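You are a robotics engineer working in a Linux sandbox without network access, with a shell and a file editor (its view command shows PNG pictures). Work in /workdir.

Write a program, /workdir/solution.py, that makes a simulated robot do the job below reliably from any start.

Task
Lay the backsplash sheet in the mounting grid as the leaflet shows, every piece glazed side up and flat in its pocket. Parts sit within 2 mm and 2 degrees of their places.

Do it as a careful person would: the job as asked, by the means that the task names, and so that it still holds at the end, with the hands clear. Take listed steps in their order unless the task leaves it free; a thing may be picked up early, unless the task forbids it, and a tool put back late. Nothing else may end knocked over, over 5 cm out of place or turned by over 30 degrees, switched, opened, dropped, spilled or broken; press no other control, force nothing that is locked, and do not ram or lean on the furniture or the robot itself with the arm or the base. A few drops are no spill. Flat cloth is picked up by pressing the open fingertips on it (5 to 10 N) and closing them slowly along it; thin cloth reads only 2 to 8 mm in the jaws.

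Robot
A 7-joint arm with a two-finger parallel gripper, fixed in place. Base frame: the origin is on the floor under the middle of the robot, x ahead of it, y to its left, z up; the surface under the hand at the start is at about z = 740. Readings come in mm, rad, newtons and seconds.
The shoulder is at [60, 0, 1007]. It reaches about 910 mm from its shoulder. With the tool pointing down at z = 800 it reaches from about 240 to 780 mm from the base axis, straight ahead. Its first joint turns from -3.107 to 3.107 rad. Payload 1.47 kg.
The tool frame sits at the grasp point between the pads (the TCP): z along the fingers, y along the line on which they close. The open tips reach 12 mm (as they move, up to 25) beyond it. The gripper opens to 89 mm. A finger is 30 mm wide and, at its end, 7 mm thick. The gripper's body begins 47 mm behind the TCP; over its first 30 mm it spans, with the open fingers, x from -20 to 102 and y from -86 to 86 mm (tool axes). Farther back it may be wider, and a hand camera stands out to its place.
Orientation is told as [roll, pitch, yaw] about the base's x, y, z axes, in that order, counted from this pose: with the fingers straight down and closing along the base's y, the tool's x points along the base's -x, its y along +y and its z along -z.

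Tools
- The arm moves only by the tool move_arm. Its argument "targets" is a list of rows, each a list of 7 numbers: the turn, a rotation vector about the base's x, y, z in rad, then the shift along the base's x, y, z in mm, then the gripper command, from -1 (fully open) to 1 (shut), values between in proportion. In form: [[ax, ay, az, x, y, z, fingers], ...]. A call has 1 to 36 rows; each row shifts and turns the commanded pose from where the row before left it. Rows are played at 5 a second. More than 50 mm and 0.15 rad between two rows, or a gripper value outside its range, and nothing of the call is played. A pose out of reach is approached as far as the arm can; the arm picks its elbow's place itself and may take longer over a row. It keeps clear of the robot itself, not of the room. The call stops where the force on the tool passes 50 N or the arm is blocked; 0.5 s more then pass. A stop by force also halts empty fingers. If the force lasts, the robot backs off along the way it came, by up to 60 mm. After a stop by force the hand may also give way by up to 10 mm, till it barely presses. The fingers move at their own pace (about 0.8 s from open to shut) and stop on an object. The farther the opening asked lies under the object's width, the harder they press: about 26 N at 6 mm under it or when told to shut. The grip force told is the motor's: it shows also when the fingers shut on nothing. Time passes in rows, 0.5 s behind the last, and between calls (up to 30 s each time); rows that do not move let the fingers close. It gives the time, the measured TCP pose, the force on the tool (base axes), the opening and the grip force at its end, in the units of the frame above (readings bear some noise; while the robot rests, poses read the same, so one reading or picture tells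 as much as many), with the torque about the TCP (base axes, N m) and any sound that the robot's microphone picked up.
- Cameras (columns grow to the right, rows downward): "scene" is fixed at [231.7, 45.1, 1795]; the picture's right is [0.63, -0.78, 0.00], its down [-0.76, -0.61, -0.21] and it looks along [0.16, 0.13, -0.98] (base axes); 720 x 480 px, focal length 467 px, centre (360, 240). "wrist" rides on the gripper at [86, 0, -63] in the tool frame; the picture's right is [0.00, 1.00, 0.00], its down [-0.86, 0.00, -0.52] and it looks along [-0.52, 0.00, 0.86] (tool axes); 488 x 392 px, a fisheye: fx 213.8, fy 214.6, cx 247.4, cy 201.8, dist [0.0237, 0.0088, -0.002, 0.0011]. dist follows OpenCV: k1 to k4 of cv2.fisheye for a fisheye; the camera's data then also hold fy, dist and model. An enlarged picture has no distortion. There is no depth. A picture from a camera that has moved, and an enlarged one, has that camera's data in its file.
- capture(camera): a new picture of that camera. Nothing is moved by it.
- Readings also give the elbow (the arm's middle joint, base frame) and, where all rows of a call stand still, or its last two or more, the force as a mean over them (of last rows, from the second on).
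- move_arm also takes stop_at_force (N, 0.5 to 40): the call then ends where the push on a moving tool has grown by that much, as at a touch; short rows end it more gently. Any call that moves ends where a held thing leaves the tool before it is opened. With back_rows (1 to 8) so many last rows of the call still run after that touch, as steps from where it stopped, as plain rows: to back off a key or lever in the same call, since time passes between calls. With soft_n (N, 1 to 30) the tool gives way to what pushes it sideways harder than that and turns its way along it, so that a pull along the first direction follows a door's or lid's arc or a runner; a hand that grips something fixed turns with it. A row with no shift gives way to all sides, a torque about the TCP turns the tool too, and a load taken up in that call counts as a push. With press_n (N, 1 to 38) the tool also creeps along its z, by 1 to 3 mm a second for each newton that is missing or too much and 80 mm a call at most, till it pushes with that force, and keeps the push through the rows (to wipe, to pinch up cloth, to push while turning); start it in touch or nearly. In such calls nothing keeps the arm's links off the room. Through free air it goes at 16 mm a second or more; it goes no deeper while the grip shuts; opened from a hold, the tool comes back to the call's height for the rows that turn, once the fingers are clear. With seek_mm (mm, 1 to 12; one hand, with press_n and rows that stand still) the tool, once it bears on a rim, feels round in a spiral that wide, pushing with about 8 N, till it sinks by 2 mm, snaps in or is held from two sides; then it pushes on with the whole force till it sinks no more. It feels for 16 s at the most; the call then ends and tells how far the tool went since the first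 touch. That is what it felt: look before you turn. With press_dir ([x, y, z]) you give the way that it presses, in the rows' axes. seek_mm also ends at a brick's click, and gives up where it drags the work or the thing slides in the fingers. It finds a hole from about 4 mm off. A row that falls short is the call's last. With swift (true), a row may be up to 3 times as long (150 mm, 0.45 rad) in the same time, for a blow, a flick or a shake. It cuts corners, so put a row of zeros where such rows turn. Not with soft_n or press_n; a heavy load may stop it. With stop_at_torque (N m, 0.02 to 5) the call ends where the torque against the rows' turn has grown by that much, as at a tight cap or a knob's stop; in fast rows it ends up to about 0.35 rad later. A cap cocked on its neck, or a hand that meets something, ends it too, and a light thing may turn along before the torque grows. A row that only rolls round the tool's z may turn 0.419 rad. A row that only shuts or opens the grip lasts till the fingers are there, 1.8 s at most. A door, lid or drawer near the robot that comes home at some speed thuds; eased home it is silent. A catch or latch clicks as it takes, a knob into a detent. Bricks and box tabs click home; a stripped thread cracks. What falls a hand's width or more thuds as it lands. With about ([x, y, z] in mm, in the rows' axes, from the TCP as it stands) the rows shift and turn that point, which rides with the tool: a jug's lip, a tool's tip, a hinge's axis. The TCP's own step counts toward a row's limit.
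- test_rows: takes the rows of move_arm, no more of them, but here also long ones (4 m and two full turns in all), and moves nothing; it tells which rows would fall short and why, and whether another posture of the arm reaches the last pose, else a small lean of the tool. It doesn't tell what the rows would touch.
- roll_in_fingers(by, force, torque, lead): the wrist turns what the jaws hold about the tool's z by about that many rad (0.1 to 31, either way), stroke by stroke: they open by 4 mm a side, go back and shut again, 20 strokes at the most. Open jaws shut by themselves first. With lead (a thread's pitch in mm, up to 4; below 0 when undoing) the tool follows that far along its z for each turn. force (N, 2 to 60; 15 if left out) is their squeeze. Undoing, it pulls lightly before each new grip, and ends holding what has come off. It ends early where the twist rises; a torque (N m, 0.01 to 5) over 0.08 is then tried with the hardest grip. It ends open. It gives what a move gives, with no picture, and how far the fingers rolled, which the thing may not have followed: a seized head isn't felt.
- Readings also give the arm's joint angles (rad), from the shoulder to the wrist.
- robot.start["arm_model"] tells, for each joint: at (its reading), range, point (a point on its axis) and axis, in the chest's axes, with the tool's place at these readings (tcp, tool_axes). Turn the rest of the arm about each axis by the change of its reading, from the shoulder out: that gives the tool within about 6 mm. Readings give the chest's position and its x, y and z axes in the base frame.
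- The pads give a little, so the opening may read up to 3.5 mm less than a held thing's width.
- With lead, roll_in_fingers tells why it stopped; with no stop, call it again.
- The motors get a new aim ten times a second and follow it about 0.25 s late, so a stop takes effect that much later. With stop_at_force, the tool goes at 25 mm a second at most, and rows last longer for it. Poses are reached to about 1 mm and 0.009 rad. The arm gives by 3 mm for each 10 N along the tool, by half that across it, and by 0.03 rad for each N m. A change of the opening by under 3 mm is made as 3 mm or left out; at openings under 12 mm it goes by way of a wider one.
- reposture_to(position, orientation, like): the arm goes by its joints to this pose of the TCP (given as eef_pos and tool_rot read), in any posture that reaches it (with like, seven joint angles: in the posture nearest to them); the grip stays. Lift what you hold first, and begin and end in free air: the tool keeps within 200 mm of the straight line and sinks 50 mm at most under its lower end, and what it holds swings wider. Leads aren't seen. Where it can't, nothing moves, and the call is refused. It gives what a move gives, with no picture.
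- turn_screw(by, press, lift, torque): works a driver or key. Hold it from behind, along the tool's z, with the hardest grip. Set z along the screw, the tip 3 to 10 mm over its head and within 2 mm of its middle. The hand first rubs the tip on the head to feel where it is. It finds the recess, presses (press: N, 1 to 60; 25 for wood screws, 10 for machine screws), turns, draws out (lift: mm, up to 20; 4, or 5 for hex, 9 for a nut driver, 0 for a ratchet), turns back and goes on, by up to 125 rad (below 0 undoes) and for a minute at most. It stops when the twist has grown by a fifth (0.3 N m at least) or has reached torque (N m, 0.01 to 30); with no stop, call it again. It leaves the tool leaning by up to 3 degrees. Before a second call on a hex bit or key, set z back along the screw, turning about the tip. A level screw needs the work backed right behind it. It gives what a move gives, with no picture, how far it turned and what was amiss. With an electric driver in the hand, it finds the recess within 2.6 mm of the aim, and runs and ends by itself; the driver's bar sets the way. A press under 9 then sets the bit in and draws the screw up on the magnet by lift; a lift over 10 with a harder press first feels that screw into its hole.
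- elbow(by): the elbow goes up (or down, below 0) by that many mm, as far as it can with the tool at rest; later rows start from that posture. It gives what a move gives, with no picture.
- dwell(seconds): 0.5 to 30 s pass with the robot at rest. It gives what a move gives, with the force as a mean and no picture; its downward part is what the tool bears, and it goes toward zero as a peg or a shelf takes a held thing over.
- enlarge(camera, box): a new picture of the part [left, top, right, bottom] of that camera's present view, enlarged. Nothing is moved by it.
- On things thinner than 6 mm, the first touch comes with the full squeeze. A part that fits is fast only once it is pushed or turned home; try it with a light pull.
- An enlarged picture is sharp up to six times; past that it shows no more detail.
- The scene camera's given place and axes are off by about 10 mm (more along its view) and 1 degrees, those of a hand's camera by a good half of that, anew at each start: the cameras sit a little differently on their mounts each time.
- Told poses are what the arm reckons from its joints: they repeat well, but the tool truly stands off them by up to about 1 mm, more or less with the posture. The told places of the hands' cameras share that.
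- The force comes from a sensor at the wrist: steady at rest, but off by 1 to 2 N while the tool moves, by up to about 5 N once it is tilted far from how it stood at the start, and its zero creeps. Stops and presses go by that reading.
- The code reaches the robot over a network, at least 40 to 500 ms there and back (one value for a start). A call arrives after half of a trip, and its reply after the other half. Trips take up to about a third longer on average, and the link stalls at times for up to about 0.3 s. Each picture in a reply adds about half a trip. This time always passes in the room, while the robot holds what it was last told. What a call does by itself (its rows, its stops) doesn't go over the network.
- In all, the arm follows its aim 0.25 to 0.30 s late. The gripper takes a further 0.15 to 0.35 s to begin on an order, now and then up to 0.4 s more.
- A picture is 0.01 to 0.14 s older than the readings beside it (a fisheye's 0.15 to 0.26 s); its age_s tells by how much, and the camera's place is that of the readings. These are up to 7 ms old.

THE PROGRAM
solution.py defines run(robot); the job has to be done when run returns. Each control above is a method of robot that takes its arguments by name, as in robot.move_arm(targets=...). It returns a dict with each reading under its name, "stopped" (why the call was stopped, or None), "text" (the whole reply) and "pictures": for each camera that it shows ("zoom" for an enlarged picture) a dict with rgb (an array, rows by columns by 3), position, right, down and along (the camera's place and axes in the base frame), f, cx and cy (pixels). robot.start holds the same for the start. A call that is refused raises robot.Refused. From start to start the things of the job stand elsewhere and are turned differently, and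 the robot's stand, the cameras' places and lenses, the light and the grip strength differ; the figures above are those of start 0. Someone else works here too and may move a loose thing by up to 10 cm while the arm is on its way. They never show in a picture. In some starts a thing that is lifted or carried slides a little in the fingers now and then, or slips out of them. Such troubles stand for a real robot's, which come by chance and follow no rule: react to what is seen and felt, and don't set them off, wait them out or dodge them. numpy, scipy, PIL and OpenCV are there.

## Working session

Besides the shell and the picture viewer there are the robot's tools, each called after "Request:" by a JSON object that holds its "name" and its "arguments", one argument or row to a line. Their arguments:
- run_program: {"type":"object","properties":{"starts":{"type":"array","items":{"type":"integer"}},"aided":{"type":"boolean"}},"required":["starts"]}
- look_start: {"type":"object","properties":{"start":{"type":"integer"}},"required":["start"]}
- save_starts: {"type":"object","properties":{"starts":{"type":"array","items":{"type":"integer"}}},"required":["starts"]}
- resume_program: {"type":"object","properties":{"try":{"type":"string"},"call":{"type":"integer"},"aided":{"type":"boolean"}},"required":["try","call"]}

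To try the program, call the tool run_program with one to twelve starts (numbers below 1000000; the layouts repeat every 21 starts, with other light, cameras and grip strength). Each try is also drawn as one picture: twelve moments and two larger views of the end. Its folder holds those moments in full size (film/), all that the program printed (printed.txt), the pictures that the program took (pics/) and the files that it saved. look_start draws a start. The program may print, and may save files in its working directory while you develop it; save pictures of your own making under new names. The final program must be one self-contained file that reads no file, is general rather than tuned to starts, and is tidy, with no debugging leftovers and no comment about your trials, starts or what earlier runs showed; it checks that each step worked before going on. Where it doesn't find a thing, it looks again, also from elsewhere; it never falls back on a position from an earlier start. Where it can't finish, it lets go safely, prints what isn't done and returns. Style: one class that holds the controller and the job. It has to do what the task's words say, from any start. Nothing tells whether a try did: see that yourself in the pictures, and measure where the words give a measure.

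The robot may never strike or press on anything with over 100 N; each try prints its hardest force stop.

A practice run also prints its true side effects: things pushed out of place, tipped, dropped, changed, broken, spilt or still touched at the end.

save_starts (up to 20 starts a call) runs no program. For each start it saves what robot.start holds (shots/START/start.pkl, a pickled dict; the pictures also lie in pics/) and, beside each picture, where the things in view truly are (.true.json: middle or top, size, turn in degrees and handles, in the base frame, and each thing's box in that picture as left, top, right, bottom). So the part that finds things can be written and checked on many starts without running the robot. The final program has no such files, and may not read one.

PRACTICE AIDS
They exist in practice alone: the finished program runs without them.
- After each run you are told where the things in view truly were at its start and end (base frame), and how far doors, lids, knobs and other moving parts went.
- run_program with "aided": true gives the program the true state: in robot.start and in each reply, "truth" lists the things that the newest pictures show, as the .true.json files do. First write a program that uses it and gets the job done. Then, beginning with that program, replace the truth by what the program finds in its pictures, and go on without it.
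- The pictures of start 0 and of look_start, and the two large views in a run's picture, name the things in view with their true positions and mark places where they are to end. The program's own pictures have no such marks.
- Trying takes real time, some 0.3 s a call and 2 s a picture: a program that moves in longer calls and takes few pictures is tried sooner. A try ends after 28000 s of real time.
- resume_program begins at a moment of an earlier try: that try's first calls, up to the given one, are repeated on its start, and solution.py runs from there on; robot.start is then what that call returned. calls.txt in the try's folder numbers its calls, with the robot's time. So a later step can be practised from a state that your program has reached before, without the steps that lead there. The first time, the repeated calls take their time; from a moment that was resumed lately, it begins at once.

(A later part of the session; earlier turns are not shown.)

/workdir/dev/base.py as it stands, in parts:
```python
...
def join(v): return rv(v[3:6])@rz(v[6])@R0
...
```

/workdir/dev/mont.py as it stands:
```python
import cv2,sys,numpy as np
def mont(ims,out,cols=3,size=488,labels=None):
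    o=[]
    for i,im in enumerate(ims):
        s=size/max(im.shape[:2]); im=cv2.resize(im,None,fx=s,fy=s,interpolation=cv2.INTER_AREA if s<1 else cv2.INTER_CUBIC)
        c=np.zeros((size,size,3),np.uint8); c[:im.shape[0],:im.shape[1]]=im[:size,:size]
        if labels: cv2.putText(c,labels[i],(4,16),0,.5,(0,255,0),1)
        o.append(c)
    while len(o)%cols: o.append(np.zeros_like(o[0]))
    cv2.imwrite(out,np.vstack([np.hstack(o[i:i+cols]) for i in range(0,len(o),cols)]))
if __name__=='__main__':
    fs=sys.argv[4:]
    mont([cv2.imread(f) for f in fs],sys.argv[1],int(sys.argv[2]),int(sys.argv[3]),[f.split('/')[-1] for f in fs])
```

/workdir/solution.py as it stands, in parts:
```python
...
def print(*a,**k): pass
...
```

View /workdir/tmp/m.png

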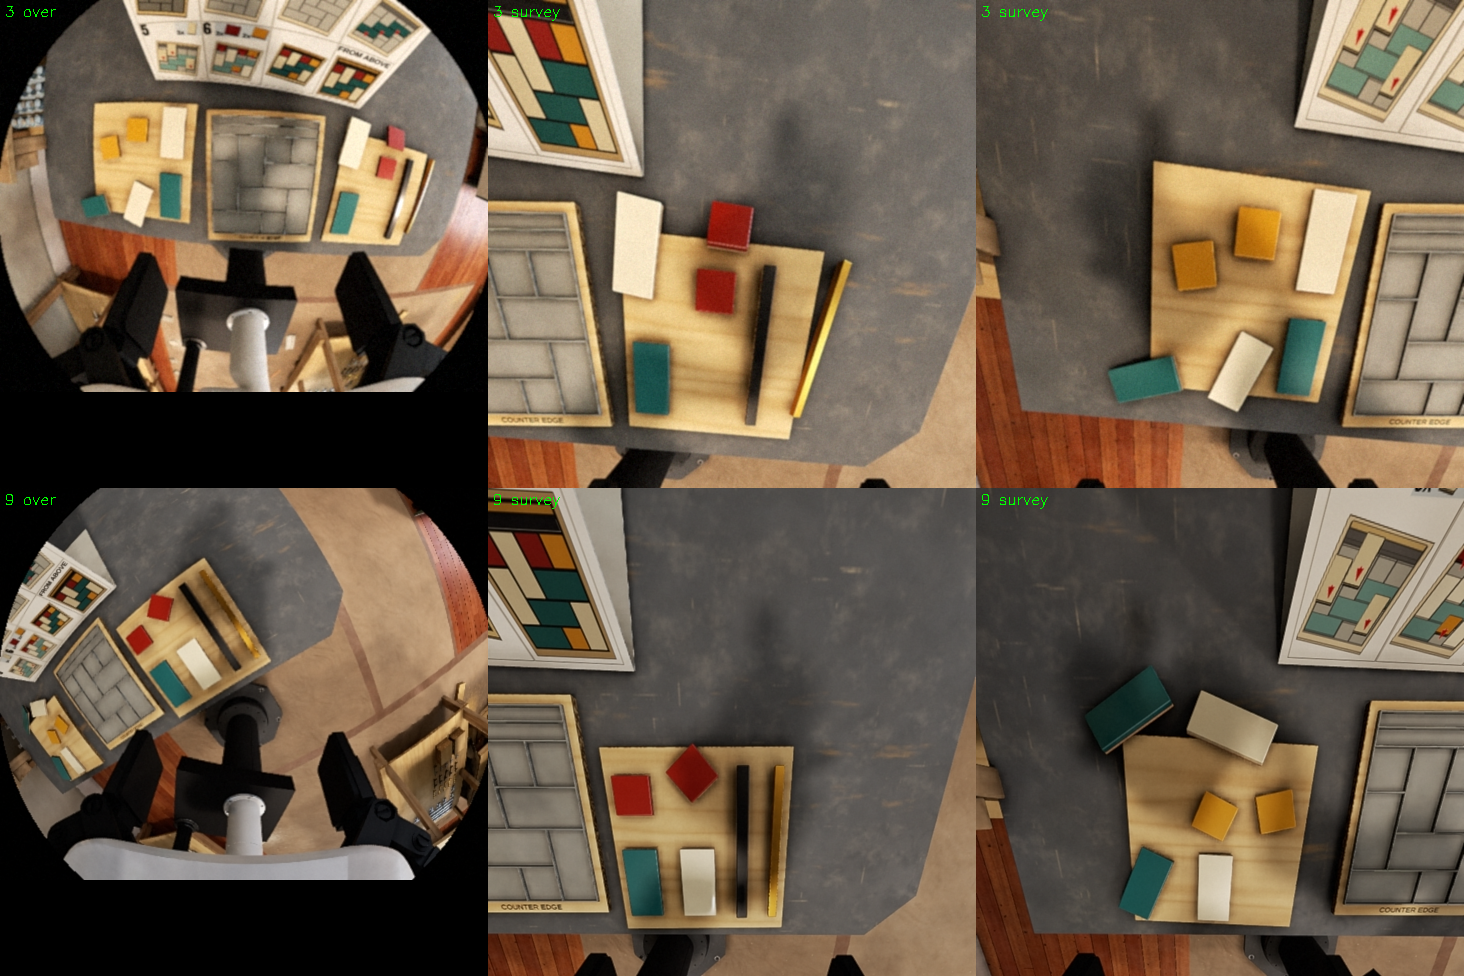

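```bash
cd /workdir; python3 -c "
import json,glob,numpy as np
for s in range(20):
    T={}
    for f in glob.glob(f'shots/{s}/pics/*.true.json'):
        d=json.load(open(f)); d=d if isinstance(d,list) else d.get('things',d)
        for t in d: T[(t['name'],tuple(t['centre']))]=t
    T=list(T.values())
    g=[t for t in T if 'grid' in t['name']]
    o=f'{s}: '
    if g:
        g=g[0]; c=g['centre']; o+=f'grid r{np.hypot(c[0]-60,c[1]):.0f} az{np.degrees(np.arctan2(c[1],c[0]-60)):.0f} face{g[\"yaw\"]+90:.0f} z{g[\"foot_top_z\"][0]:.0f} |'
    for t in T:
        if t['name'] in('herringbone tile','accent tile','pencil liner','brass edge trim'):
            r=np.hypot(t['centre'][0]-60,t['centre'][1])
            if t['tilt'] or t['foot_top_z'][0]<751 or r>715: o+=f' {t[\"name\"][0]}{r:.0f}/t{t[\"tilt\"]}/z{t[\"foot_top_z\"][0]-740:.0f}'
    print(o, set(t['name'] for t in T)-{'herringbone tile','accent tile','pencil liner','brass edge trim','tile board','backsplash leaflet','tile mounting grid'} or '')
"; python3 -c "
import pickle
d=pickle.load(open('/workdir/shots/3/start.pkl','rb')); print(d.keys()); print(d['arm_model'])"
```

```text
0: grid r477 az19 face3 z740 | 
1: grid r548 az48 face48 z740 | h736/t13/z0 a781/t16/z0 a721/t0/z12 {'trim board'}
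2: grid r564 az51 face45 z740 | h640/t13/z0 a691/t19/z0 a775/t0/z12 {'trim board'}
3: grid r431 az2 face5 z740 | h533/t11/z0 a629/t19/z0 b597/t20/z0 {'trim board'}
4: grid r561 az47 face48 z740 | h528/t16/z0 a732/t0/z12 a686/t17/z0 a779/t18/z0 {'trim board'}
5: grid r455 az44 face41 z740 | h536/t11/z0 a697/t16/z0 a604/t20/z0 a642/t20/z0 
6: grid r465 az52 face43 z740 | a742/t15/z0 b523/t19/z0 
7: grid r523 az57 face45 z740 | a801/t16/z0 b657/t90/z0 {'trim board'}
8: grid r514 az40 face45 z740 | h722/t22/z0 h652/t12/z0 a661/t23/z0 
9: grid r522 az56 face45 z740 | h814/t19/z0 h727/t14/z0 {'trim board'}
10: grid r520 az16 face3 z740 | h725/t11/z0 a610/t21/z0 a646/t19/z0 
11: grid r497 az52 face46 z740 | a637/t19/z0 a655/t21/z0 {'trim board'}
12: grid r554 az52 face47 z740 | a794/t16/z0 b727/t13/z0 {'trim board'}
13: grid r479 az56 face50 z740 | a757/t16/z0 
14: grid r535 az56 face49 z740 | a729/t0/z12 a784/t20/z0 
15: grid r448 az19 face-2 z740 | a714/t22/z0 {'trim board'}
16: grid r620 az46 face45 z740 | h608/t22/z0 a716/t0/z12 a793/t0/z12 
17: grid r514 az51 face45 z740 | a655/t18/z0 a740/t22/z0 
18: grid r447 az44 face51 z740 | {'trim board'}
19: grid r446 az49 face44 z740 | h506/t17/z0 a731/t28/z0 {'trim board'}
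dict_keys(['stopped', 'text', 'time_s', 'eef_pos', 'tool_rot', 'force', 'wrist_torque', 'opening', 'grasp_force', 'joint angles', 'elbow', 'chest position', 'chest axes', 'pictures', 'arm_model'])
{'at': [1.54846, -0.71908, -1.02835, 1.99194, -0.5997, 1.57062, -2.48849], 'range': [[-3.05433, 3.05433], [-2.02458, 2.05949], [-3.05433, 3.05433], [-0.05236, 3.15905], [-3.05433, 3.05433], [-1.65806, 3.10669], [-3.05433, 3.05433]], 'point': [[60.0, 0.0, 0.0], [60.0, 0.0, 0.0], [55.7, -192.9, 220.5], [101.1, -173.5, 238.3], [399.9, -0.8, 303.2], [399.9, -0.8, 303.2], [460.5, 45.4, 206.5]], 'axis': [[0.0, 0.0, 1.0], [-0.9998, 0.0224, 0.0], [-0.0147, -0.6585, 0.7525], [-0.5017, 0.6558, 0.5641], [0.7954, 0.6061, 0.0027], [-0.6061, 0.7954, -0.0004], [0.0025, 0.0014, -1.0]], 'slides': [False, False, False, False, False, False, False], 'tcp': [460.9, 45.6, 56.7], 'tool_axes': [[-1.0, 0.0019, -0.0025], [0.0019, 1.0, 0.0014], [0.0025, 0.0014, -1.0]]}
```

```bash
cd /workdir; python3 -c "
import pickle,sys,cv2
sys.path.insert(0,'dev')
from mont import mont
L=pickle.load(open(f'runs/009_start7/log.pkl','rb'))
print([(i,e['tag']) for i,e in enumerate(L)])
ims=[e['pic']['rgb'][...,::-1].copy() for e in L[:16]]; lab=[f'{i} '+e['tag'] for i,e in enumerate(L[:16])]
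mont(ims,'tmp/m.png',4,400,lab)
"
```

```text
[(0, 'red nadir'), (1, 'red above'), (2, 'red held'), (3, 'red held'), (4, 'red corner'), (5, 'red finger'), (6, 'red held2'), (7, 'cream nadir'), (8, 'cream above'), (9, 'cream held'), (10, 'cream held'), (11, 'cream corner'), (12, 'cream finger'), (13, 'cream held2'), (14, 'liner nadir'), (15, 'liner above'), (16, 'liner held'), (17, 'liner held'), (18, 'liner corner'), (19, 'liner finger'), (20, 'liner held2'), (21, 'drag0'), (22, 'drag0'), (23, 'drag1'), (24, 'drag2'), (25, 'drag3')]
```

View /workdir/tmp/m.png

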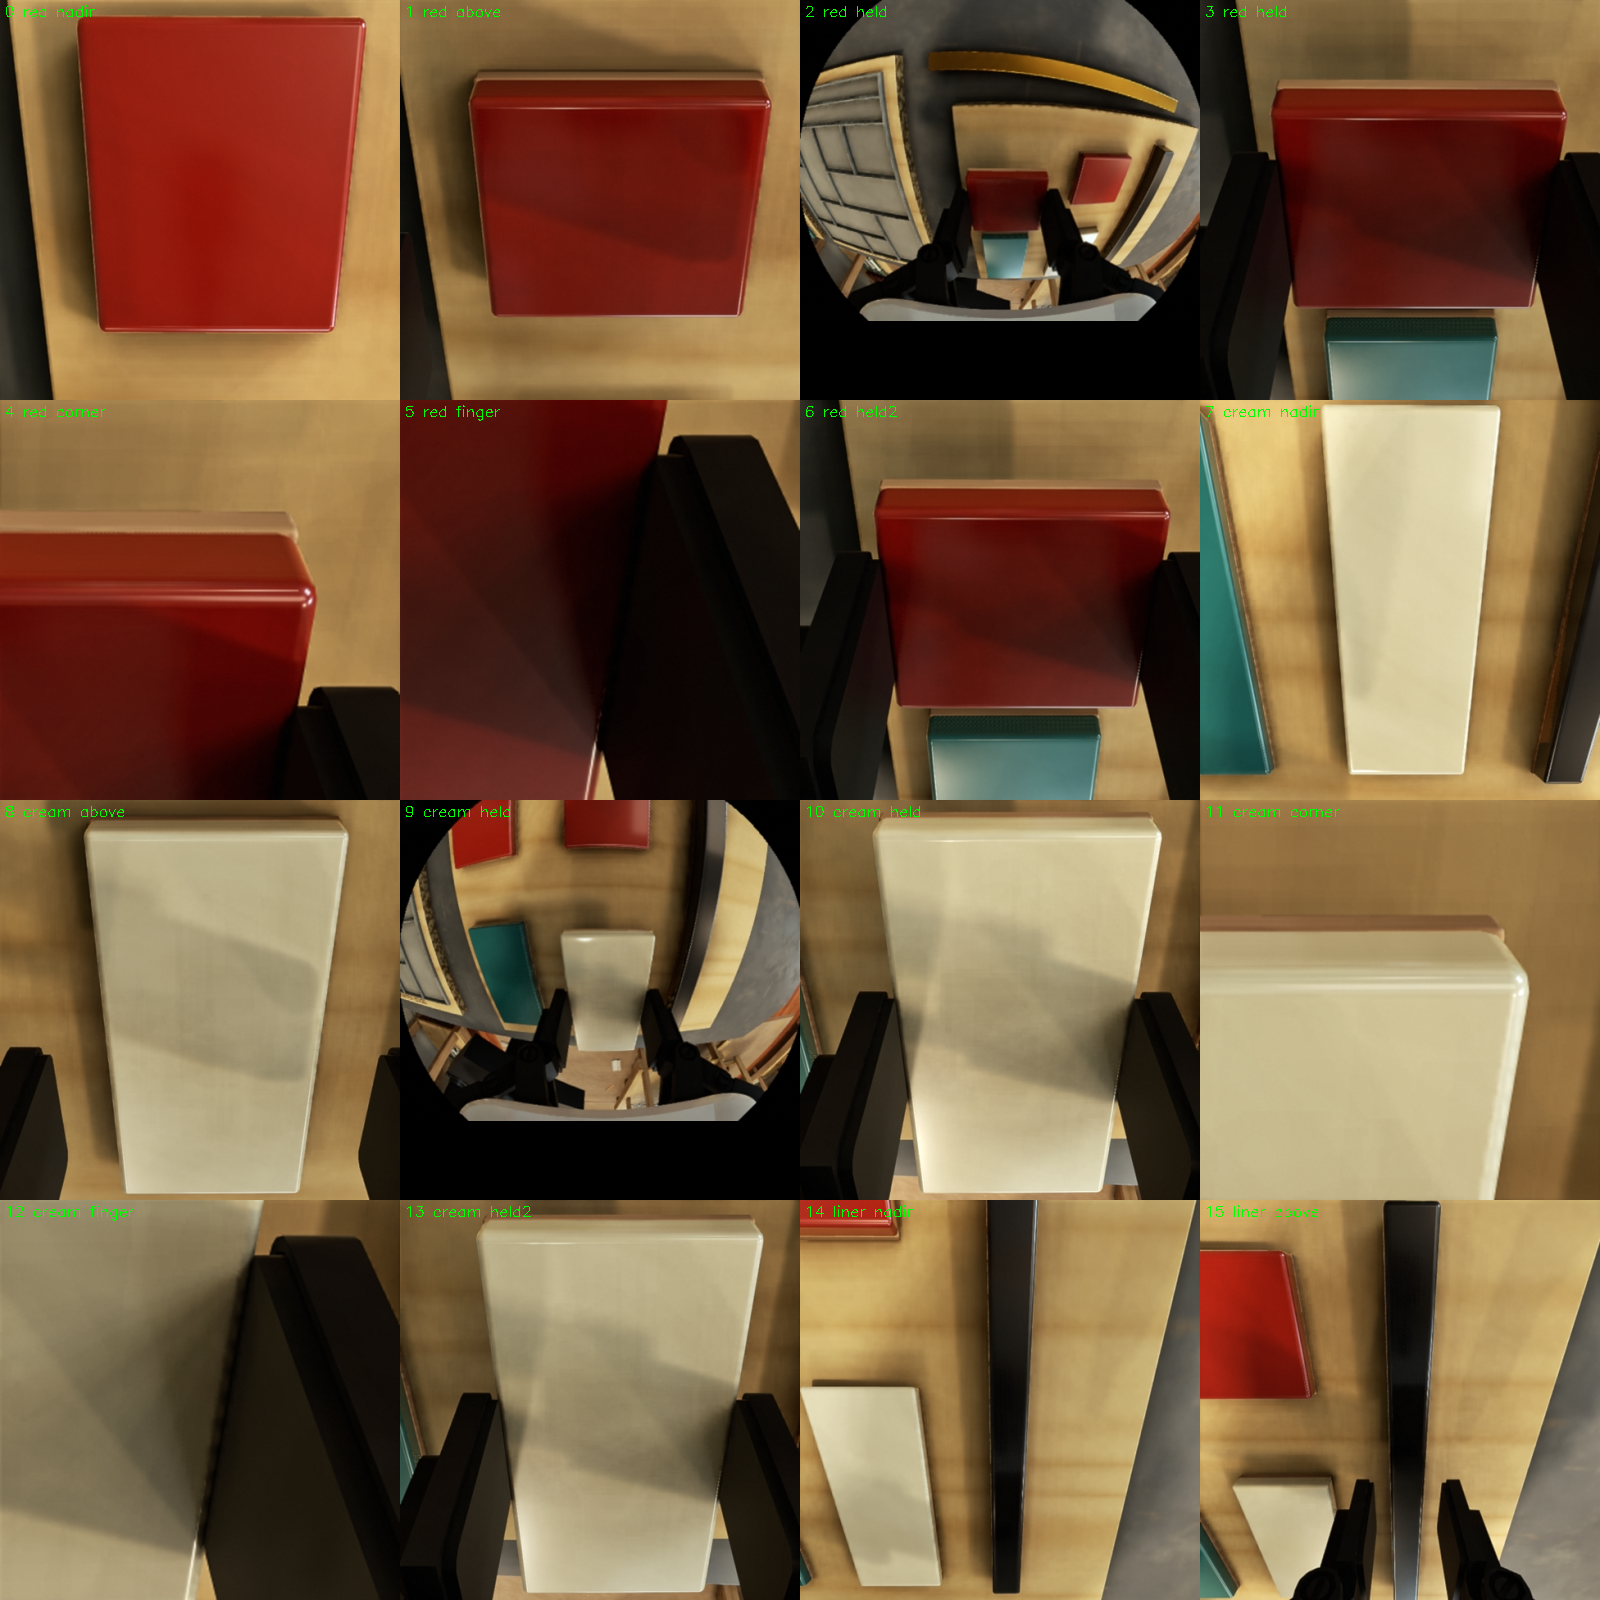

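```bash
cd /workdir; python3 -c "
import pickle,sys,cv2
sys.path.insert(0,'dev')
from mont import mont
ims=[];lab=[]
for s,i in ((3,7),(9,8),(16,9),(5,8)):
    L=pickle.load(open(f'runs/010_start{s}/log.pkl','rb'))
    ims.append(L[i]['pic']['rgb'][...,::-1].copy()); lab.append(f'{s} {L[i][\"tag\"]}')
mont(ims,'tmp/m.png',2,640,lab)
"
```

```text
(no output)
```

View /workdir/tmp/m.png

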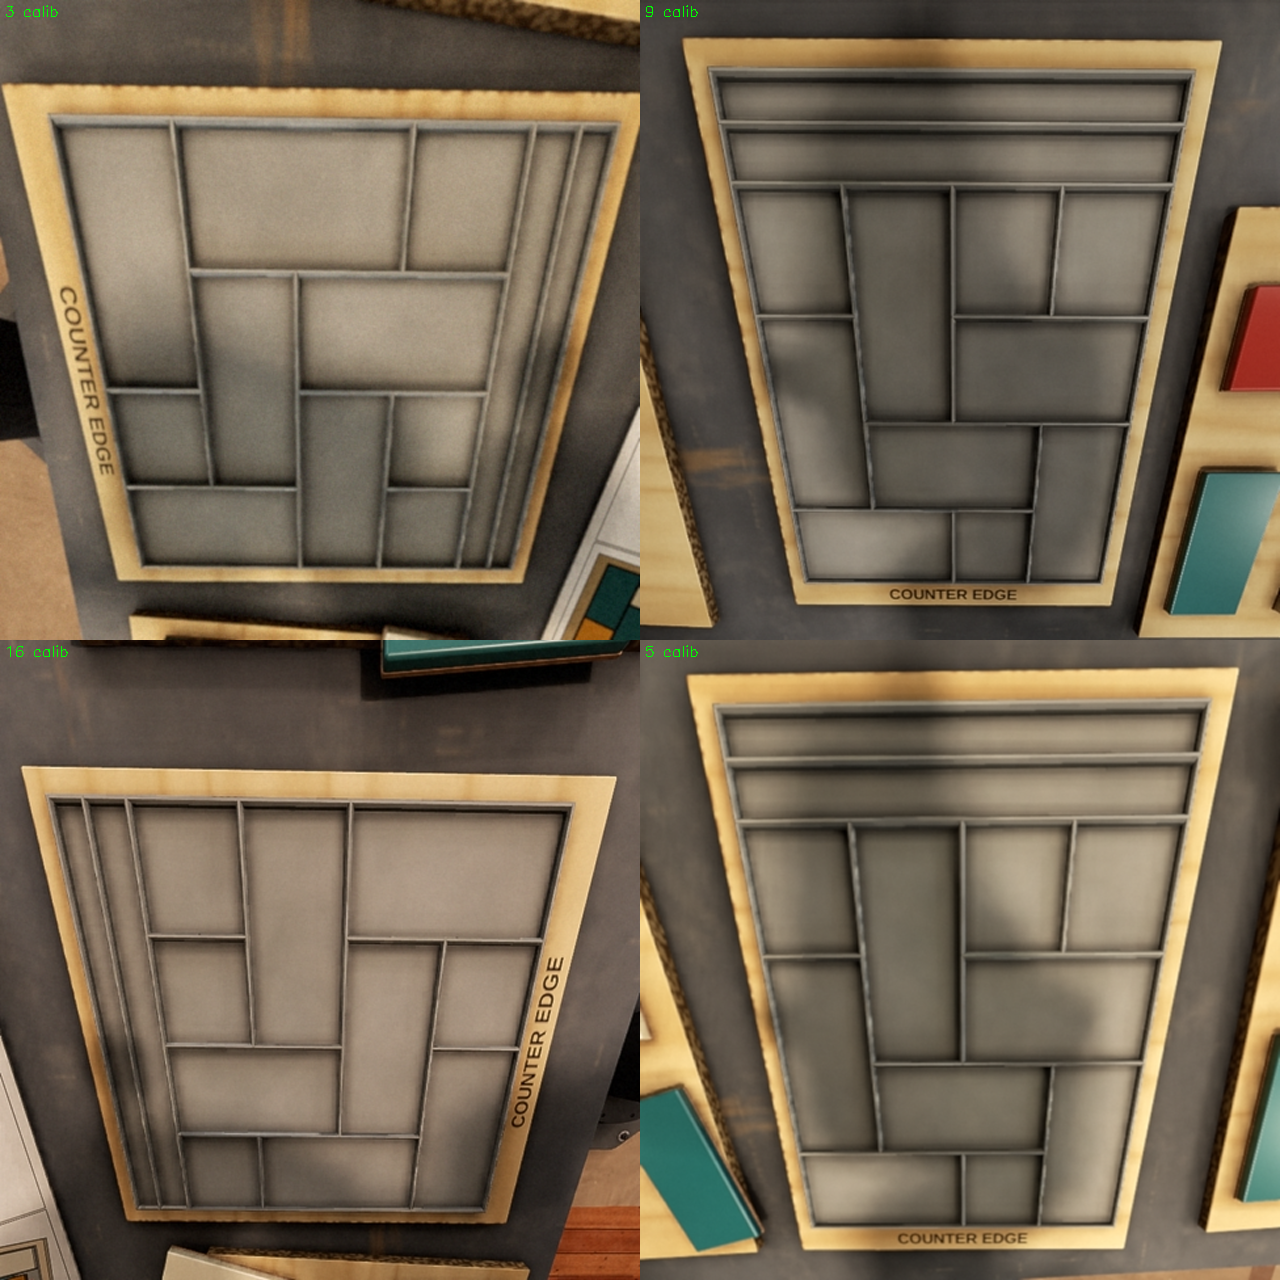

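```bash
mkdir -p /workdir/src; cd /workdir; cat > src/a_head.py <<'EOF'
"""Lay a backsplash sheet in its mounting grid, guided by the wrist camera and by touch.

Lengths are in mm, angles in rad, and poses are 4 x 4 matrices in the base frame. A piece's frame
lies at its middle, x along its length and z out of its glazed face. The grid's frame lies at the
middle of the pocket floor, with y pointing away from the counter edge.
"""
from types import SimpleNamespace

import cv2
import numpy as np
from scipy.spatial.transform import Rotation

# The sheet: the pieces' sizes, and the pockets (kind, x, y, turn) step by step as in the leaflet.
SIZES = {"trim": (204, 12, 12), "liner": (204, 16, 16), "teal": (100, 48, 10),
         "cream": (100, 48, 10), "red": (48, 48, 10), "amber": (48, 48, 10)}
ACROSS = np.pi / 2
STEPS = [[("trim", 0, 118, 0)],
         [("liner", 0, 100, 0)],
         [("teal", 52, 12, 0), ("teal", 0, -40, 0), ("teal", -52, -92, 0)],
         [("cream", -78, -14, ACROSS), ("cream", -26, 38, ACROSS), ("cream", 78, -66, ACROSS)],
         [("red", -78, 64, 0), ("red", 26, 64, 0), ("amber", 78, 64, 0), ("amber", 26, -92, 0)]]
GRID_SIZE = (232, 276, 12)
BOARD_SIZE = (244, 250, 12)
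RIB_HEIGHT = 5
OUTER_RIBS = (104, 126, 104, 118)     # from the grid's middle, along +x, +y, -x and -y
LEAFLET_SIZE = (420, 193, 265)
LEAFLET_SLOPE = 0.35                  # how far its face recedes for each mm of height

# The robot.
SHOULDER = np.array([60.0, 0.0, 1007.0])
UPPER_ARM, FOREARM, WRIST_BACK, WRIST_ASIDE = 297.7, 351.2, 247.0, 76.0
CAMERA_PLACE = np.array([86.0, 0.0, -63.0])
FULL_OPENING = 89.2
TOOL_DOWN = np.diag([-1.0, 1.0, -1.0])
X, Y, Z = np.eye(3)
SIDES = (X, Y, -X, -Y)


def unit(v):
    return v / max(np.linalg.norm(v), 1e-9)


def wrap(angle):
    return (angle + np.pi) % (2 * np.pi) - np.pi


def ramp(value, low, high):
    """0 at low, 1 at high and linear between them."""
    return np.clip((value - low) / (high - low), 0, 1)


def turn(vector):
    return Rotation.from_rotvec(vector).as_matrix()


def pose(place=(0, 0, 0), axes=np.eye(3)):
    result = np.eye(4)
    result[:3, :3], result[:3, 3] = axes, place
    return result


def level(x, y, z, yaw=0.0):
    return pose((x, y, z), turn(Z * yaw))


def inverse(frame):
    return np.linalg.inv(frame)


def put(frame, points):
    """Points given in a frame, as seen from outside it."""
    return np.asarray(points, float) @ frame[:3, :3].T + frame[:3, 3]


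def offset(start, end):
    """The shift and the rotation vector from one pose to another, in the first one's axes."""
    change = inverse(start) @ end
    return np.r_[change[:3, 3], Rotation.from_matrix(change[:3, :3]).as_rotvec()]


def nudged(frame, change):
    return frame @ pose(change[:3], turn(change[3:]))


def yaw_of(frame):
    return np.arctan2(frame[1, 0], frame[0, 0])


def tilt_of(frame):
    return np.arccos(min(abs(frame[2, 2]), 1.0))


def lattice(xs, ys, zs):
    return np.stack(np.meshgrid(xs, ys, zs, indexing="ij"), -1).reshape(-1, 3).astype(float)


def corners(size):
    return lattice(*[(-side / 2, side / 2) for side in size])


EOF
cat > src/c_see.py <<'EOF'
    # ------------------------------------------------------------------ pictures

    def view_of(self, picture):
        """A picture with the camera's told pose and with what hides things in it."""
        u, _, v = np.linalg.svd(np.transpose([picture[k] for k in ("right", "down", "along")]))
        return SimpleNamespace(rgb=np.float32(picture["rgb"]), lens=picture,
                               told=pose(picture["position"], u @ v), hand=self.hand,
                               blockers=self.finger_boxes(self.hand, self.reading["opening"]))

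    def project(self, view, points):
        """Pixels of points in the base frame."""
        q = put(inverse(view.told @ self.mount), points)
        lens = view.lens
        if "dist" in lens:
            radius = np.hypot(q[..., 0], q[..., 1]) + 1e-9
            angle = np.arctan2(radius, q[..., 2])
            scale = angle * np.polyval([*lens["dist"][::-1], 1], angle ** 2) / radius
        else:
            scale = 1 / np.maximum(q[..., 2], 1e-3)
        return np.stack([lens["f"] * q[..., 0] * scale + lens["cx"] - 0.5,
                         lens.get("fy", lens["f"]) * q[..., 1] * scale + lens["cy"] - 0.5], -1)

    def eye(self, view):
        return (view.told @ self.mount)[:3, 3]

    def sample(self, view, points):
        """Colours at an array of points."""
        pixels = np.float32(self.project(view, points))
        rows = pixels.reshape(len(pixels), -1, 2)
        colours = cv2.remap(view.rgb, rows, None, cv2.INTER_LINEAR)
        return colours.reshape(*pixels.shape[:-1], 3)

    def visible(self, view, points, blockers=()):
        """Which points lie in the picture with no finger or other box in front of them."""
        pixels = self.project(view, points)
        seen = np.all((pixels > 3) & (pixels < np.array(view.rgb.shape[1::-1]) - 4), -1)
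        if "dist" in view.lens:
            seen &= np.linalg.norm(pixels - (view.lens["cx"], view.lens["cy"]), axis=-1) < 228
        rays = points - self.eye(view)
        seen &= rays @ view.hand[:3, 2] > 0.33 * np.linalg.norm(rays, axis=-1)
        for frame, size in (*view.blockers, *blockers):
            start = put(inverse(frame), self.eye(view))
            way = rays @ frame[:3, :3] + 1e-9
            middle, half = -start / way, np.abs(np.divide(size, 2) / way)
            enter, leave = (middle - half).max(-1), (middle + half).min(-1)
            seen &= (enter > leave) | (enter > 1) | (leave < 0)
        return seen

    def tones(self, rgb):
        """Redness, yellowness and lightness on a log scale, with the colour cast taken out."""
        red, green, blue = np.moveaxis(np.log(rgb + 8), -1, 0)
        return red - green - self.cast[0], green - blue - self.cast[1], (red + green + blue) / 3

    def likeness(self, kind, rgb, grey):
        """How much colours look like a material, 0 to 1; grey is the table's lightness."""
        red, yellow, light = self.tones(rgb)
        light = light - grey
        if kind == "teal":
            return ramp(red, -0.05, -0.2)
        if kind == "red":
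            return ramp(red - yellow, 0.2, 0.45)
        if kind == "amber":
            return ramp(yellow - red, 0.35, 0.6) * ramp(yellow, 0.6, 0.95)
        if kind == "trim":
            return ramp(yellow, 0.45, 0.7) * ramp(yellow - red, 0.1, 0.3)
        if kind == "liner":
            return ramp(light, -0.35, -1.0) * ramp(np.abs(red), 0.5, 0.25)
        if kind == "cream":
            return (ramp(light, 0.2, 0.5) * ramp(yellow + red, 0.44, 0.3) * ramp(red, -0.15, -0.07)
                    * ramp(yellow + 0.12 * light, 0.1, 0.18))
        return (ramp(yellow, 0.15, 0.28) * ramp(yellow, 0.7, 0.52) * ramp(red, 0.45, 0.3)
                * ramp(red + yellow, 0.25, 0.4) * ramp(light, -0.7, -0.3))

    # ------------------------------------------------------------------ fitting edges

    def trace(self, view, frame, edge, reach, likeness, blockers):
        """Find a straight edge within reach of where a pose puts it.

        Returns rows of a point on the edge (own frame), the outward normal of the plane of sight
        it was seen in (camera frame), the edge's radius and the uncertainty; None if not seen.
        """
        eye, axes = self.eye(view), frame[:3, :3]
        normals = [unit(np.cross(put(frame, p) - eye, axes @ edge.along)) for p in edge.section]
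        normal = normals[0] * np.sign(normals[0] @ axes @ edge.outward or 1.0)
        middle = max(edge.section, key=lambda p: edge.side * normal @ (axes @ p))
        spots = np.linspace(-0.5, 0.5, int(np.clip(edge.length / 4, 6, 36)))
        local = middle + np.outer(spots * edge.length, edge.along)
        points = put(frame, local) + edge.radius * normal
        seen = self.visible(view, points + normal, blockers) & self.visible(view, points, blockers)
        if seen.sum() < 4:
            return None
        spots, local, points = spots[seen], local[seen], points[seen]
        pixel = 1 / np.linalg.norm(self.project(view, points + normal)
                                   - self.project(view, points), axis=1)

        step = max(np.median(pixel) / 2, reach / 16)
        steps, window = int(np.ceil(reach / step)), max(3, int(0.3 * min(reach, 8) / step))
        shifts = np.arange(-steps - window - 3, steps + window + 4) * step
        spread = np.linspace(-0.4, 0.4, 5) * min(edge.length / 6, 4)
        strip = self.sample(view, points[:, None, None] + shifts[:, None, None] * normal
                            + spread[:, None] * (axes @ edge.along)).mean(2)
        like = likeness(strip)
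        fall = np.r_[np.ones(window), 0, -np.ones(window)][None] / window
        change = np.linalg.norm(np.gradient(np.log(strip + 20), axis=1), axis=2)
        evidence = cv2.filter2D(np.float32(like), -1, fall) + 0.5 * change / (change + 0.1)

        ends = np.arange(-steps, steps + 1)
        share = ramp(spots, spots[0], spots[-1])
        lines = np.rint(ends[:, None, None] * (1 - share) + ends[:, None] * share)
        lines = lines.astype(int).reshape(-1, len(spots)) + len(shifts) // 2
        rows = np.arange(len(spots))
        support = evidence[rows, lines].mean(1)
        if support.max() < 0.25:
            return None

        near = strip[rows[:, None], lines[support.argmax()][:, None] + np.arange(-4, 5)]
        contrast = near[:, -2:].mean(1) - near[:, :2].mean(1)
        slope = np.maximum(np.einsum("ijk,ik->ij", np.diff(near, axis=1), contrast), 0) ** 2 + 1e-9
        found = shifts[lines[support.argmax()]] + step * (slope @ np.arange(-3.5, 4)) / slope.sum(1)
        sharp = np.linalg.norm(contrast, axis=1) > 12
        if sharp.sum() < 4:
            return None
        planes = np.cross(points + found[:, None] * normal - eye, axes @ edge.along)
        planes *= (np.sign(planes @ normal) / np.linalg.norm(planes, axis=1))[:, None]
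        error = 0.06 + 0.2 * np.maximum(pixel, step)
        return np.c_[local, planes @ (view.told @ self.mount)[:3, :3],
                     np.full(len(local), edge.radius), error][sharp]

    def solve(self, marks, frame, prior, leeway, mount_leeway=None):
        """The pose (and the camera's mount, given leeway) that best fits traced edges.

        Returns the pose and the share of the edge points that agree with it.
        """
        leeway = np.r_[leeway, mount_leeway or [1e-6] * 6]
        for softness in (12, 8, 5, 3, 2, 2):
            slopes, misses = [], []
            for view, rows in marks:
                seen_from = inverse(view.told @ self.mount) @ frame
                local, plane, radius, error = rows[:, :3], rows[:, 3:6], rows[:, 6], rows[:, 7]
                q, own = put(seen_from, local), plane @ seen_from[:3, :3]
                miss = (np.sum(plane * q, 1) + radius) / error
                weight = np.sqrt(3 / len(rows) / (1 + (miss / softness) ** 2) ** 2)
                slope = np.c_[own, np.cross(local, own), -plane, -np.cross(q, plane)]
                slopes.append(slope * (weight / error)[:, None] * leeway)
                misses.append((miss, weight))
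            miss, weight = np.concatenate(misses, axis=1)
            drift = np.r_[offset(prior, frame), offset(np.eye(4), self.mount)] / leeway
            if mount_leeway is None:
                drift[6:] = 0
            change = np.linalg.lstsq(np.vstack([*slopes, np.eye(12)]),
                                     -np.r_[miss * weight, drift], rcond=None)[0] * leeway
            frame = nudged(frame, change[:6])
            if mount_leeway:
                self.mount = nudged(self.mount, change[6:])
        return frame, np.mean(np.abs(miss) < 3)

    def fit(self, views, frame, edges, reaches, likeness, leeway, blockers=(), mount_leeway=None):
        """Fit a pose to edges in pictures, coarse to fine; also how well they bear it out."""
        prior, agreement = frame, 0.0
        for reach in reaches:
            marks = []
            for view in views:
                measure = likeness(view, frame)
                traces = [self.trace(view, frame, e, reach, measure, blockers) for e in edges]
                marks += [(view, rows) for rows in traces if rows is not None]
            if len(marks) < 3:
                return prior, 0.0
            frame, agreement = self.solve(marks, frame, prior, leeway, mount_leeway)
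        self.marks = marks
        return frame, agreement * min(1.0, len(marks) / (len(views) * min(len(edges), 6) * 0.75))

    @staticmethod
    def edge(outward, length, section, radius=0.0, side=1, middle=(0, 0, 0)):
        """An edge facing outward. Of the points in its cross-section (distance out, height), the
        one that stands out most in the picture (least, with side -1) is the one that shows."""
        return SimpleNamespace(outward=outward, along=np.cross(Z, outward), length=length,
                               section=[outward * out + Z * up + middle for out, up in section],
                               radius=radius, side=side)

    def fit_grid(self, views, frame, reaches, leeway=(20, 20, 1e-3, 1e-5, 1e-5, 0.1), **more):
        """Fit the grid by the inner and outer edges of its wooden rim."""
        edges = []
        for i, out in enumerate(SIDES):
            half, length, rib = GRID_SIZE[i % 2] / 2, GRID_SIZE[1 - i % 2], OUTER_RIBS[i]
            edges.append(self.edge(out, length - 12, [(half, 0)]))
            section = [(-rib - 1.5, 0), (-rib - 1.5, RIB_HEIGHT - 1), (-rib - 0.5, RIB_HEIGHT)]
            edges.append(self.edge(-out, length - 48, section, side=-1))

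        def likeness(view, at):
            rim = put(at, lattice((-111, 111), np.linspace(-120, 120, 16), [0]))
            light = self.tones(self.sample(view, rim))[2][self.visible(view, rim)]
            grey = np.median(light) - 0.4 if len(light) else 4.5
            return lambda rgb: self.likeness("wood", rgb, grey)

        return self.fit(views, frame, edges, reaches, likeness, leeway, **more)

    def fit_piece(self, views, kind, frame, reaches, leeway, blockers=()):
        """Fit a piece by the outline of its glaze, a box with rounded edges."""
        size = SIZES[kind]
        radius, biscuit = (0.4, 0) if kind == "trim" else (1.3, 3)
        top, bottom = size[2] / 2 - radius, biscuit + radius - size[2] / 2
        edges = [self.edge(out, size[1 - i % 2] - 5,
                           [(size[i % 2] / 2 - radius, up) for up in (top, bottom)], radius)
                 for i, out in enumerate(SIDES)]

        def likeness(view, at):
            light = np.median(self.tones(self.sample(view, self.face_points(kind, at)))[2])
            grey = light + (1.1 if kind == "liner" else -0.9)
            return lambda rgb: self.likeness(kind, rgb, grey)

        return self.fit(views, frame, edges, reaches, likeness, leeway, blockers)

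    @staticmethod
    def face_points(kind, frame):
        length, width, height = SIZES[kind]
        return put(frame, lattice(np.linspace(-0.4, 0.4, 9) * length,
                                  np.linspace(-0.25, 0.25, 3) * width, [height / 2]))

    @staticmethod
    def tip(opening):
        """How far the fingertips stand beyond the TCP."""
        return np.sqrt(55 ** 2 - (opening / 2 - 9) ** 2) - 30

    def finger_boxes(self, hand, opening):
        """The pads and the links behind them, as boxes."""
        tip, boxes = self.tip(opening), []
        for side in (-1, 1):
            boxes.append((hand @ pose((0, side * (opening / 2 + 6), tip - 20)), (32, 14, 42)))
            boxes.append((hand @ pose((0, side * (opening / 2 + 20), tip - 66)), (42, 50, 64)))
        return boxes

EOF
cat > dev/off.py <<'EOF'
import sys,pickle,numpy as np,cv2
sys.path.insert(0,'/workdir/dev')
from mont import mont
def load(parts=('a_head','c_see')):
    src=open('/workdir/src/a_head.py').read()+'class J:\n'+''.join(open(f'/workdir/src/{p}.py').read() for p in parts[1:])
    g={}; exec(compile(src,'sol','exec'),g); return g
def mk(g):
    j=g['J'].__new__(g['J']); j.mount=np.eye(4); j.cast=(0.06,0.08); return j
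def view(g,j,e):
    r=e['r']; j.reading=r
    j.hand=g['pose'](r['eef_pos'],g['Rotation'].from_euler('xyz',r['tool_rot']).as_matrix()@g['TOOL_DOWN'])
    return j.view_of(e['pic'])
def draw(g,j,v,frame,size,im=None,col=(0,255,0),k=2):
    if im is None: im=cv2.resize(np.uint8(v.rgb[...,::-1]),None,fx=k,fy=k,interpolation=cv2.INTER_CUBIC)
    L,W,H=size
    c=np.array([[-L,-W,H],[L,-W,H],[L,W,H],[-L,W,H],[-L,-W,H]])/2
    P=np.concatenate([np.linspace(c[i],c[i+1],12) for i in range(4)])
    uv=(j.project(v,g['put'](frame,P))+.5)*k-.5
    cv2.polylines(im,[np.int32(np.clip(uv,-1e4,1e4)*16)],False,col,1,cv2.LINE_AA,4)
    return im
EOF
cat > dev/t_cal.py <<'EOF'
from off import *
import time
g=load(); np.set_printoptions(precision=2,suppress=True,linewidth=150)
for s in (3,4,5,8,9,12,16,17,19):
    L=pickle.load(open(f'/workdir/runs/010_start{s}/log.pkl','rb')); j=mk(g)
    t=[t for t in L[8]['truth'] if 'grid' in t['name']][0]
    G0=g['level'](*t['centre'][:2],752,np.radians(t['yaw']))
    V=[view(g,j,e) for e in L]
    t0=time.time()
    vs=[V[i] for i in (4,7,8,9)]
    G,q=j.fit_grid(vs,G0,(9,4,2),leeway=(20,20,1e-3,1e-5,1e-5,.1),mount_leeway=[5,5,5,.015,.015,.015])
    m=g['offset'](np.eye(4),j.mount)
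    print(s,'q %.2f'%q,len(j.marks),'grid',g['offset'](G0,G)[[0,1,5]]*[1,1,57.3],'mount',m[:3],m[3:]*57.3,'%.1fs'%(time.time()-t0))
    # per-edge mean residuals
    res={}
    for v,rows in j.marks:
        sf=g['inverse'](v.told@j.mount)@G; r=np.sum(rows[:,3:6]*g['put'](sf,rows[:,:3]),1)
        res.setdefault(id(v),[]).append(np.median(r))
    for r in res.values(): print('    ',np.array(r))
    o=[]
    for i in (0,3,4,7,8,9):
        G1,q=j.fit_grid([V[i]],G,(4,2),leeway=(20,20,5,1e-5,1e-5,.1)); o.append(str(g['offset'](G,G1)[[0,1,2,5]]*[1,1,1,57.3]))
    print('   single',' '.join(o))
EOF
cd dev; python3 t_cal.py
```

```text
3 q 0.95 32 grid [ 1.19  1.73 -0.38] mount [-2.68  0.05 10.57] [0.05 0.16 0.02] 0.2s
     [-0.48 -0.6   0.02  0.06 -0.03 -0.2  -0.72 -0.78]
     [-0.14 -0.67  0.17 -0.16 -0.11 -0.11 -0.16 -0.21]
     [-0.37  0.24 -0.13  0.02 -0.02 -0.14 -0.53 -0.35]
     [ 0.19 -0.05 -0.01 -0.   -0.19 -0.26 -0.07 -0.45]
   single [-0.14  0.6   1.05  0.02] [-0.09  0.37  0.06 -0.05] [ 0.02  0.02 -0.04 -0.06] [-0.   -0.17  0.04 -0.12] [ 0.23 -0.21  0.39  0.07] [-0.08  0.03 -0.11  0.02]
4 q 0.59 23 grid [-1.45  1.38  2.12] mount [-2.15 -0.3   2.12] [ 0.21  0.99 -2.18] 0.2s
     [-0.21 -0.87  2.55 -1.39 -0.5 ]
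     [-0.38 -0.9  -0.17 -0.38  1.17 -0.02]
     [ 0.06 -0.39 -0.14  0.96 -1.26 -0.31]
     [ 1.31  0.14 -0.09 -1.02 -1.58  0.17]
   single [-4.11  1.35  9.67  0.08] [-3.32  3.83 10.74  0.03] [ 2.31 -1.44 -5.79 -0.01] [ 0.98 -0.04 -0.45  0.14] [ 0.14  0.35 -0.51 -0.05] [-0.51 -0.27 -0.24  0.31]
5 q 0.87 32 grid [-0.24 -1.07  0.5 ] mount [-0.86  2.5   5.37] [ 0.6  -0.13 -0.39] 0.2s
     [-0.1  -0.55 -0.09 -0.43  0.06 -0.21 -0.17 -1.43]
     [-0.19  0.17 -0.47  0.13 -0.34  0.   -0.09 -0.49]
     [ 0.04 -0.27  0.05 -0.11  0.09  0.02 -0.08 -0.96]
     [ 0.02  0.03 -0.07 -0.39  0.04 -0.35 -0.04 -0.63]
   single [-0.43  1.39  0.3  -0.14] [-0.39  0.5  -1.14 -0.15] [-0.05  0.05 -0.3  -0.09] [-0.05  0.24  0.43 -0.08] [-0.02  0.02 -0.11 -0.02] [ 0.06  0.04 -0.12  0.05]
8 q 0.91 32 grid [ 0.49 -0.62 -0.13] mount [ 2.63 -1.45 -1.04] [ 0.4   0.56 -0.13] 0.2s
     [-0.48 -0.91 -0.23  0.22 -0.15 -0.17 -0.36 -1.15]
     [-0.1  -0.75 -0.12 -0.1  -0.22 -0.12 -0.24 -0.27]
     [-0.19 -0.36  0.05 -0.15 -0.   -0.05 -0.29 -0.79]
     [ 0.06  0.1  -0.23 -0.35 -0.09 -0.33 -0.03 -0.64]
   single [-0.77 -1.05  0.46 -0.08] [-0.37  0.47  0.1  -0.16] [ 0.03  0.08  0.51 -0.1 ] [-0.11 -0.    0.08 -0.06] [ 0.04 -0.17  0.09  0.01] [ 0.05  0.1  -0.06  0.01]
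9 q 0.96 32 grid [ 0.22 -0.48  0.38] mount [2.6  2.62 0.26] [-0.1   0.47 -0.41] 0.2s
     [ 0.29 -0.25  0.1  -0.41  0.16 -0.19  0.11 -0.44]
     [-0.01 -0.44 -0.03 -0.14 -0.07 -0.15 -0.04 -0.05]
     [ 0.19  0.15 -0.03 -0.03  0.07  0.19 -0.14 -0.53]
     [ 0.08  0.13 -0.2   0.   -0.05 -0.15 -0.07  0.1 ]
   single [-0.92 -0.01 -1.81  0.09] [-0.41  0.16 -0.1  -0.08] [-0.06  0.15 -0.59 -0.09] [-0.02 -0.02 -0.02  0.04] [-0.02 -0.01  0.   -0.02] [-0.09  0.06  0.21  0.01]
12 q 0.94 32 grid [-0.21  1.52 -0.  ] mount [ 0.6  -7.64  2.36] [ 0.15 -0.    0.23] 0.2s
     [-0.14 -1.56  0.05  0.18  0.04  0.46 -0.2  -0.22]
     [ 0.19 -0.23 -0.02  0.13  0.03 -0.15 -0.02  0.18]
     [-0.02 -0.17 -0.02 -0.01  0.03  0.18 -0.1  -0.53]
     [ 0.07  0.02  0.06  0.1  -0.08 -0.5  -0.13 -0.18]
   single [-0.28 -0.05 -0.74  0.03] [-0.77  0.03 -0.9  -0.02] [ 0.01 -0.06  0.18  0.01] [ 0.04 -0.   -0.02  0.03] [ 0.01  0.01 -0.01  0.  ] [-0.05 -0.05  0.06 -0.04]
16 q 0.88 32 grid [-1.33 -0.53 -0.24] mount [-0.75 -1.37 -5.51] [-0.65  0.45 -0.18] 0.2s
     [ 0.04 -0.92  0.01 -0.19  0.15 -0.45 -0.27 -1.12]
     [-0.21 -0.87  0.   -0.2  -0.09 -0.18 -0.39 -0.4 ]
     [ 0.16 -0.17 -0.06 -0.04  0.11 -0.1  -0.09 -0.94]
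     [ 0.05  0.16 -0.04 -0.58 -0.33  0.11 -0.55 -0.33]
   single [-0.24  0.31 -0.8   0.01] [-0.41  0.38 -1.21 -0.06] [-0.11  0.23 -0.86 -0.01] [ 0.09 -0.06  0.18 -0.01] [-0.01  0.13 -0.2   0.01] [-0.12 -0.27  0.39  0.03]
17 q 0.85 32 grid [ 1.3  -0.43  0.67] mount [-1.25 -2.43  5.5 ] [-0.29  0.15 -0.69] 0.2s
     [ 0.01 -0.66 -0.   -0.39  0.13 -0.57 -0.48 -0.61]
     [-0.53 -0.57  0.01 -0.34  0.51 -0.79  0.02 -0.51]
     [ 0.2  -0.   -0.26  0.15 -0.2   0.42 -0.12 -0.37]
     [-0.05  0.12  0.09 -0.31 -0.17 -0.   -0.58  0.11]
   single [-1.14  3.81 -0.04  0.09] [ 0.19 -0.11 -0.42 -0.01] [-0.06  0.21 -0.66  0.07] [ 0.61  0.09 -0.22 -0.02] [-0.18  0.13  0.2   0.05] [-0.02 -0.28  0.32 -0.1 ]
19 q 0.92 32 grid [-0.79  0.33  0.19] mount [4.38 5.06 0.34] [-0.16  0.31 -0.59] 0.2s
     [-0.03 -1.54  0.13  0.01 -0.06  0.02 -0.48 -0.71]
     [-0.12 -0.56 -0.02  0.09  0.04 -0.33 -0.01 -0.39]
     [ 0.16  0.01 -0.07  0.04 -0.19  0.32 -0.1  -0.59]
     [ 0.03  0.07  0.07 -0.11  0.05 -0.47 -0.09 -0.03]
   single [ 0.16 -4.85  0.62  0.3 ] [-0.66  0.05 -1.04 -0.09] [-0.04 -0.1  -0.02 -0.03] [ 0.13  0.06 -0.04 -0.03] [-0.17  0.03  0.08  0.01] [ 0.06 -0.1  -0.07  0.02]
```

```bash
cd /workdir/dev; cat > t2.py <<'EOF'
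from off import *
g=load(); np.set_printoptions(precision=2,suppress=True,linewidth=150)
L=pickle.load(open(f'/workdir/runs/010_start4/log.pkl','rb'))
for e in L: print([ (t['centre'],t['yaw']) for t in e['truth'] if 'grid' in t['name']],end='')
print()
j=mk(g); V=[view(g,j,e) for e in L]
t=[t for t in L[8]['truth'] if 'grid' in t['name']][0]
G0=g['level'](*t['centre'][:2],752,np.radians(t['yaw']))
ims=[draw(g,j,V[i],G0,(232,276,0),k=1) for i in (4,7,8,9)]
mont(ims,'/workdir/tmp/m.png',4,400)
D=[]
for s in (3,5,8,9,12,16,17,19):
    L=pickle.load(open(f'/workdir/runs/010_start{s}/log.pkl','rb')); j=mk(g)
    t=[t for t in L[8]['truth'] if 'grid' in t['name']][0]
    G0=g['level'](*t['centre'][:2],752,np.radians(t['yaw']))
    V=[view(g,j,e) for e in L]
    G,q=j.fit_grid([V[i] for i in (7,8,9)],G0,(9,4,2),leeway=(20,20,1e-3,1e-5,1e-5,.1),mount_leeway=[5,5,5,.015,.015,.015])
    for v,rows in j.marks:
        sf=g['inverse'](v.told@j.mount)@G; r=np.sum(rows[:,3:6]*g['put'](sf,rows[:,:3]),1)
        n=rows[:,3:6].mean(0)@sf[:3,:3]; p=rows[:,:3].mean(0)
        D.append((s,*p,np.degrees(np.arcsin(n[2])),np.median(r),np.median(rows[:,7])))
D=np.array(D)
for key in sorted(set(map(tuple,np.c_[np.round(D[:,1]/5)*5*(abs(D[:,1])>90),np.round(D[:,2]/2)*2*(abs(D[:,2])>90),D[:,3]]))):
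    m=np.all(np.c_[np.round(D[:,1]/5)*5*(abs(D[:,1])>90),np.round(D[:,2]/2)*2*(abs(D[:,2])>90),D[:,3]]==key,1)
    print(key,m.sum(),'ang',D[m,4].mean().round(1),'res',D[m,5].mean().round(2),D[m,5].std().round(2))
EOF
python3 t2.py
```

```text
[([446.0, 407.0, 748.0], -42.0)][([446.0, 407.0, 748.0], -42.0)][([446.0, 407.0, 748.0], -42.0)][([446.0, 407.0, 748.0], -42.0)][([446.0, 407.0, 748.0], -42.0)][([446.0, 407.0, 748.0], -42.0)][([446.0, 407.0, 748.0], -42.0)][([446.0, 407.0, 748.0], -42.0)][([446.0, 407.0, 748.0], -42.0)][([446.0, 407.0, 748.0], -42.0)]
(np.float64(-115.0), np.float64(-0.0), np.float64(0.0)) 24 ang 25.5 res -0.05 0.15
(np.float64(-105.0), np.float64(-0.0), np.float64(4.0)) 24 ang -23.8 res -0.12 0.24
(np.float64(0.0), np.float64(-138.0), np.float64(0.0)) 24 ang 29.4 res -0.16 0.18
(np.float64(-0.0), np.float64(-120.0), np.float64(4.0)) 24 ang -26.2 res -0.37 0.31
(np.float64(0.0), np.float64(128.0), np.float64(4.0)) 24 ang -27.9 res -0.09 0.18
(np.float64(0.0), np.float64(138.0), np.float64(0.0)) 24 ang 29.4 res -0.05 0.14
(np.float64(105.0), np.float64(0.0), np.float64(4.0)) 24 ang -23.4 res -0.19 0.32
(np.float64(115.0), np.float64(-0.0), np.float64(0.0)) 24 ang 25.2 res -0.02 0.17
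```

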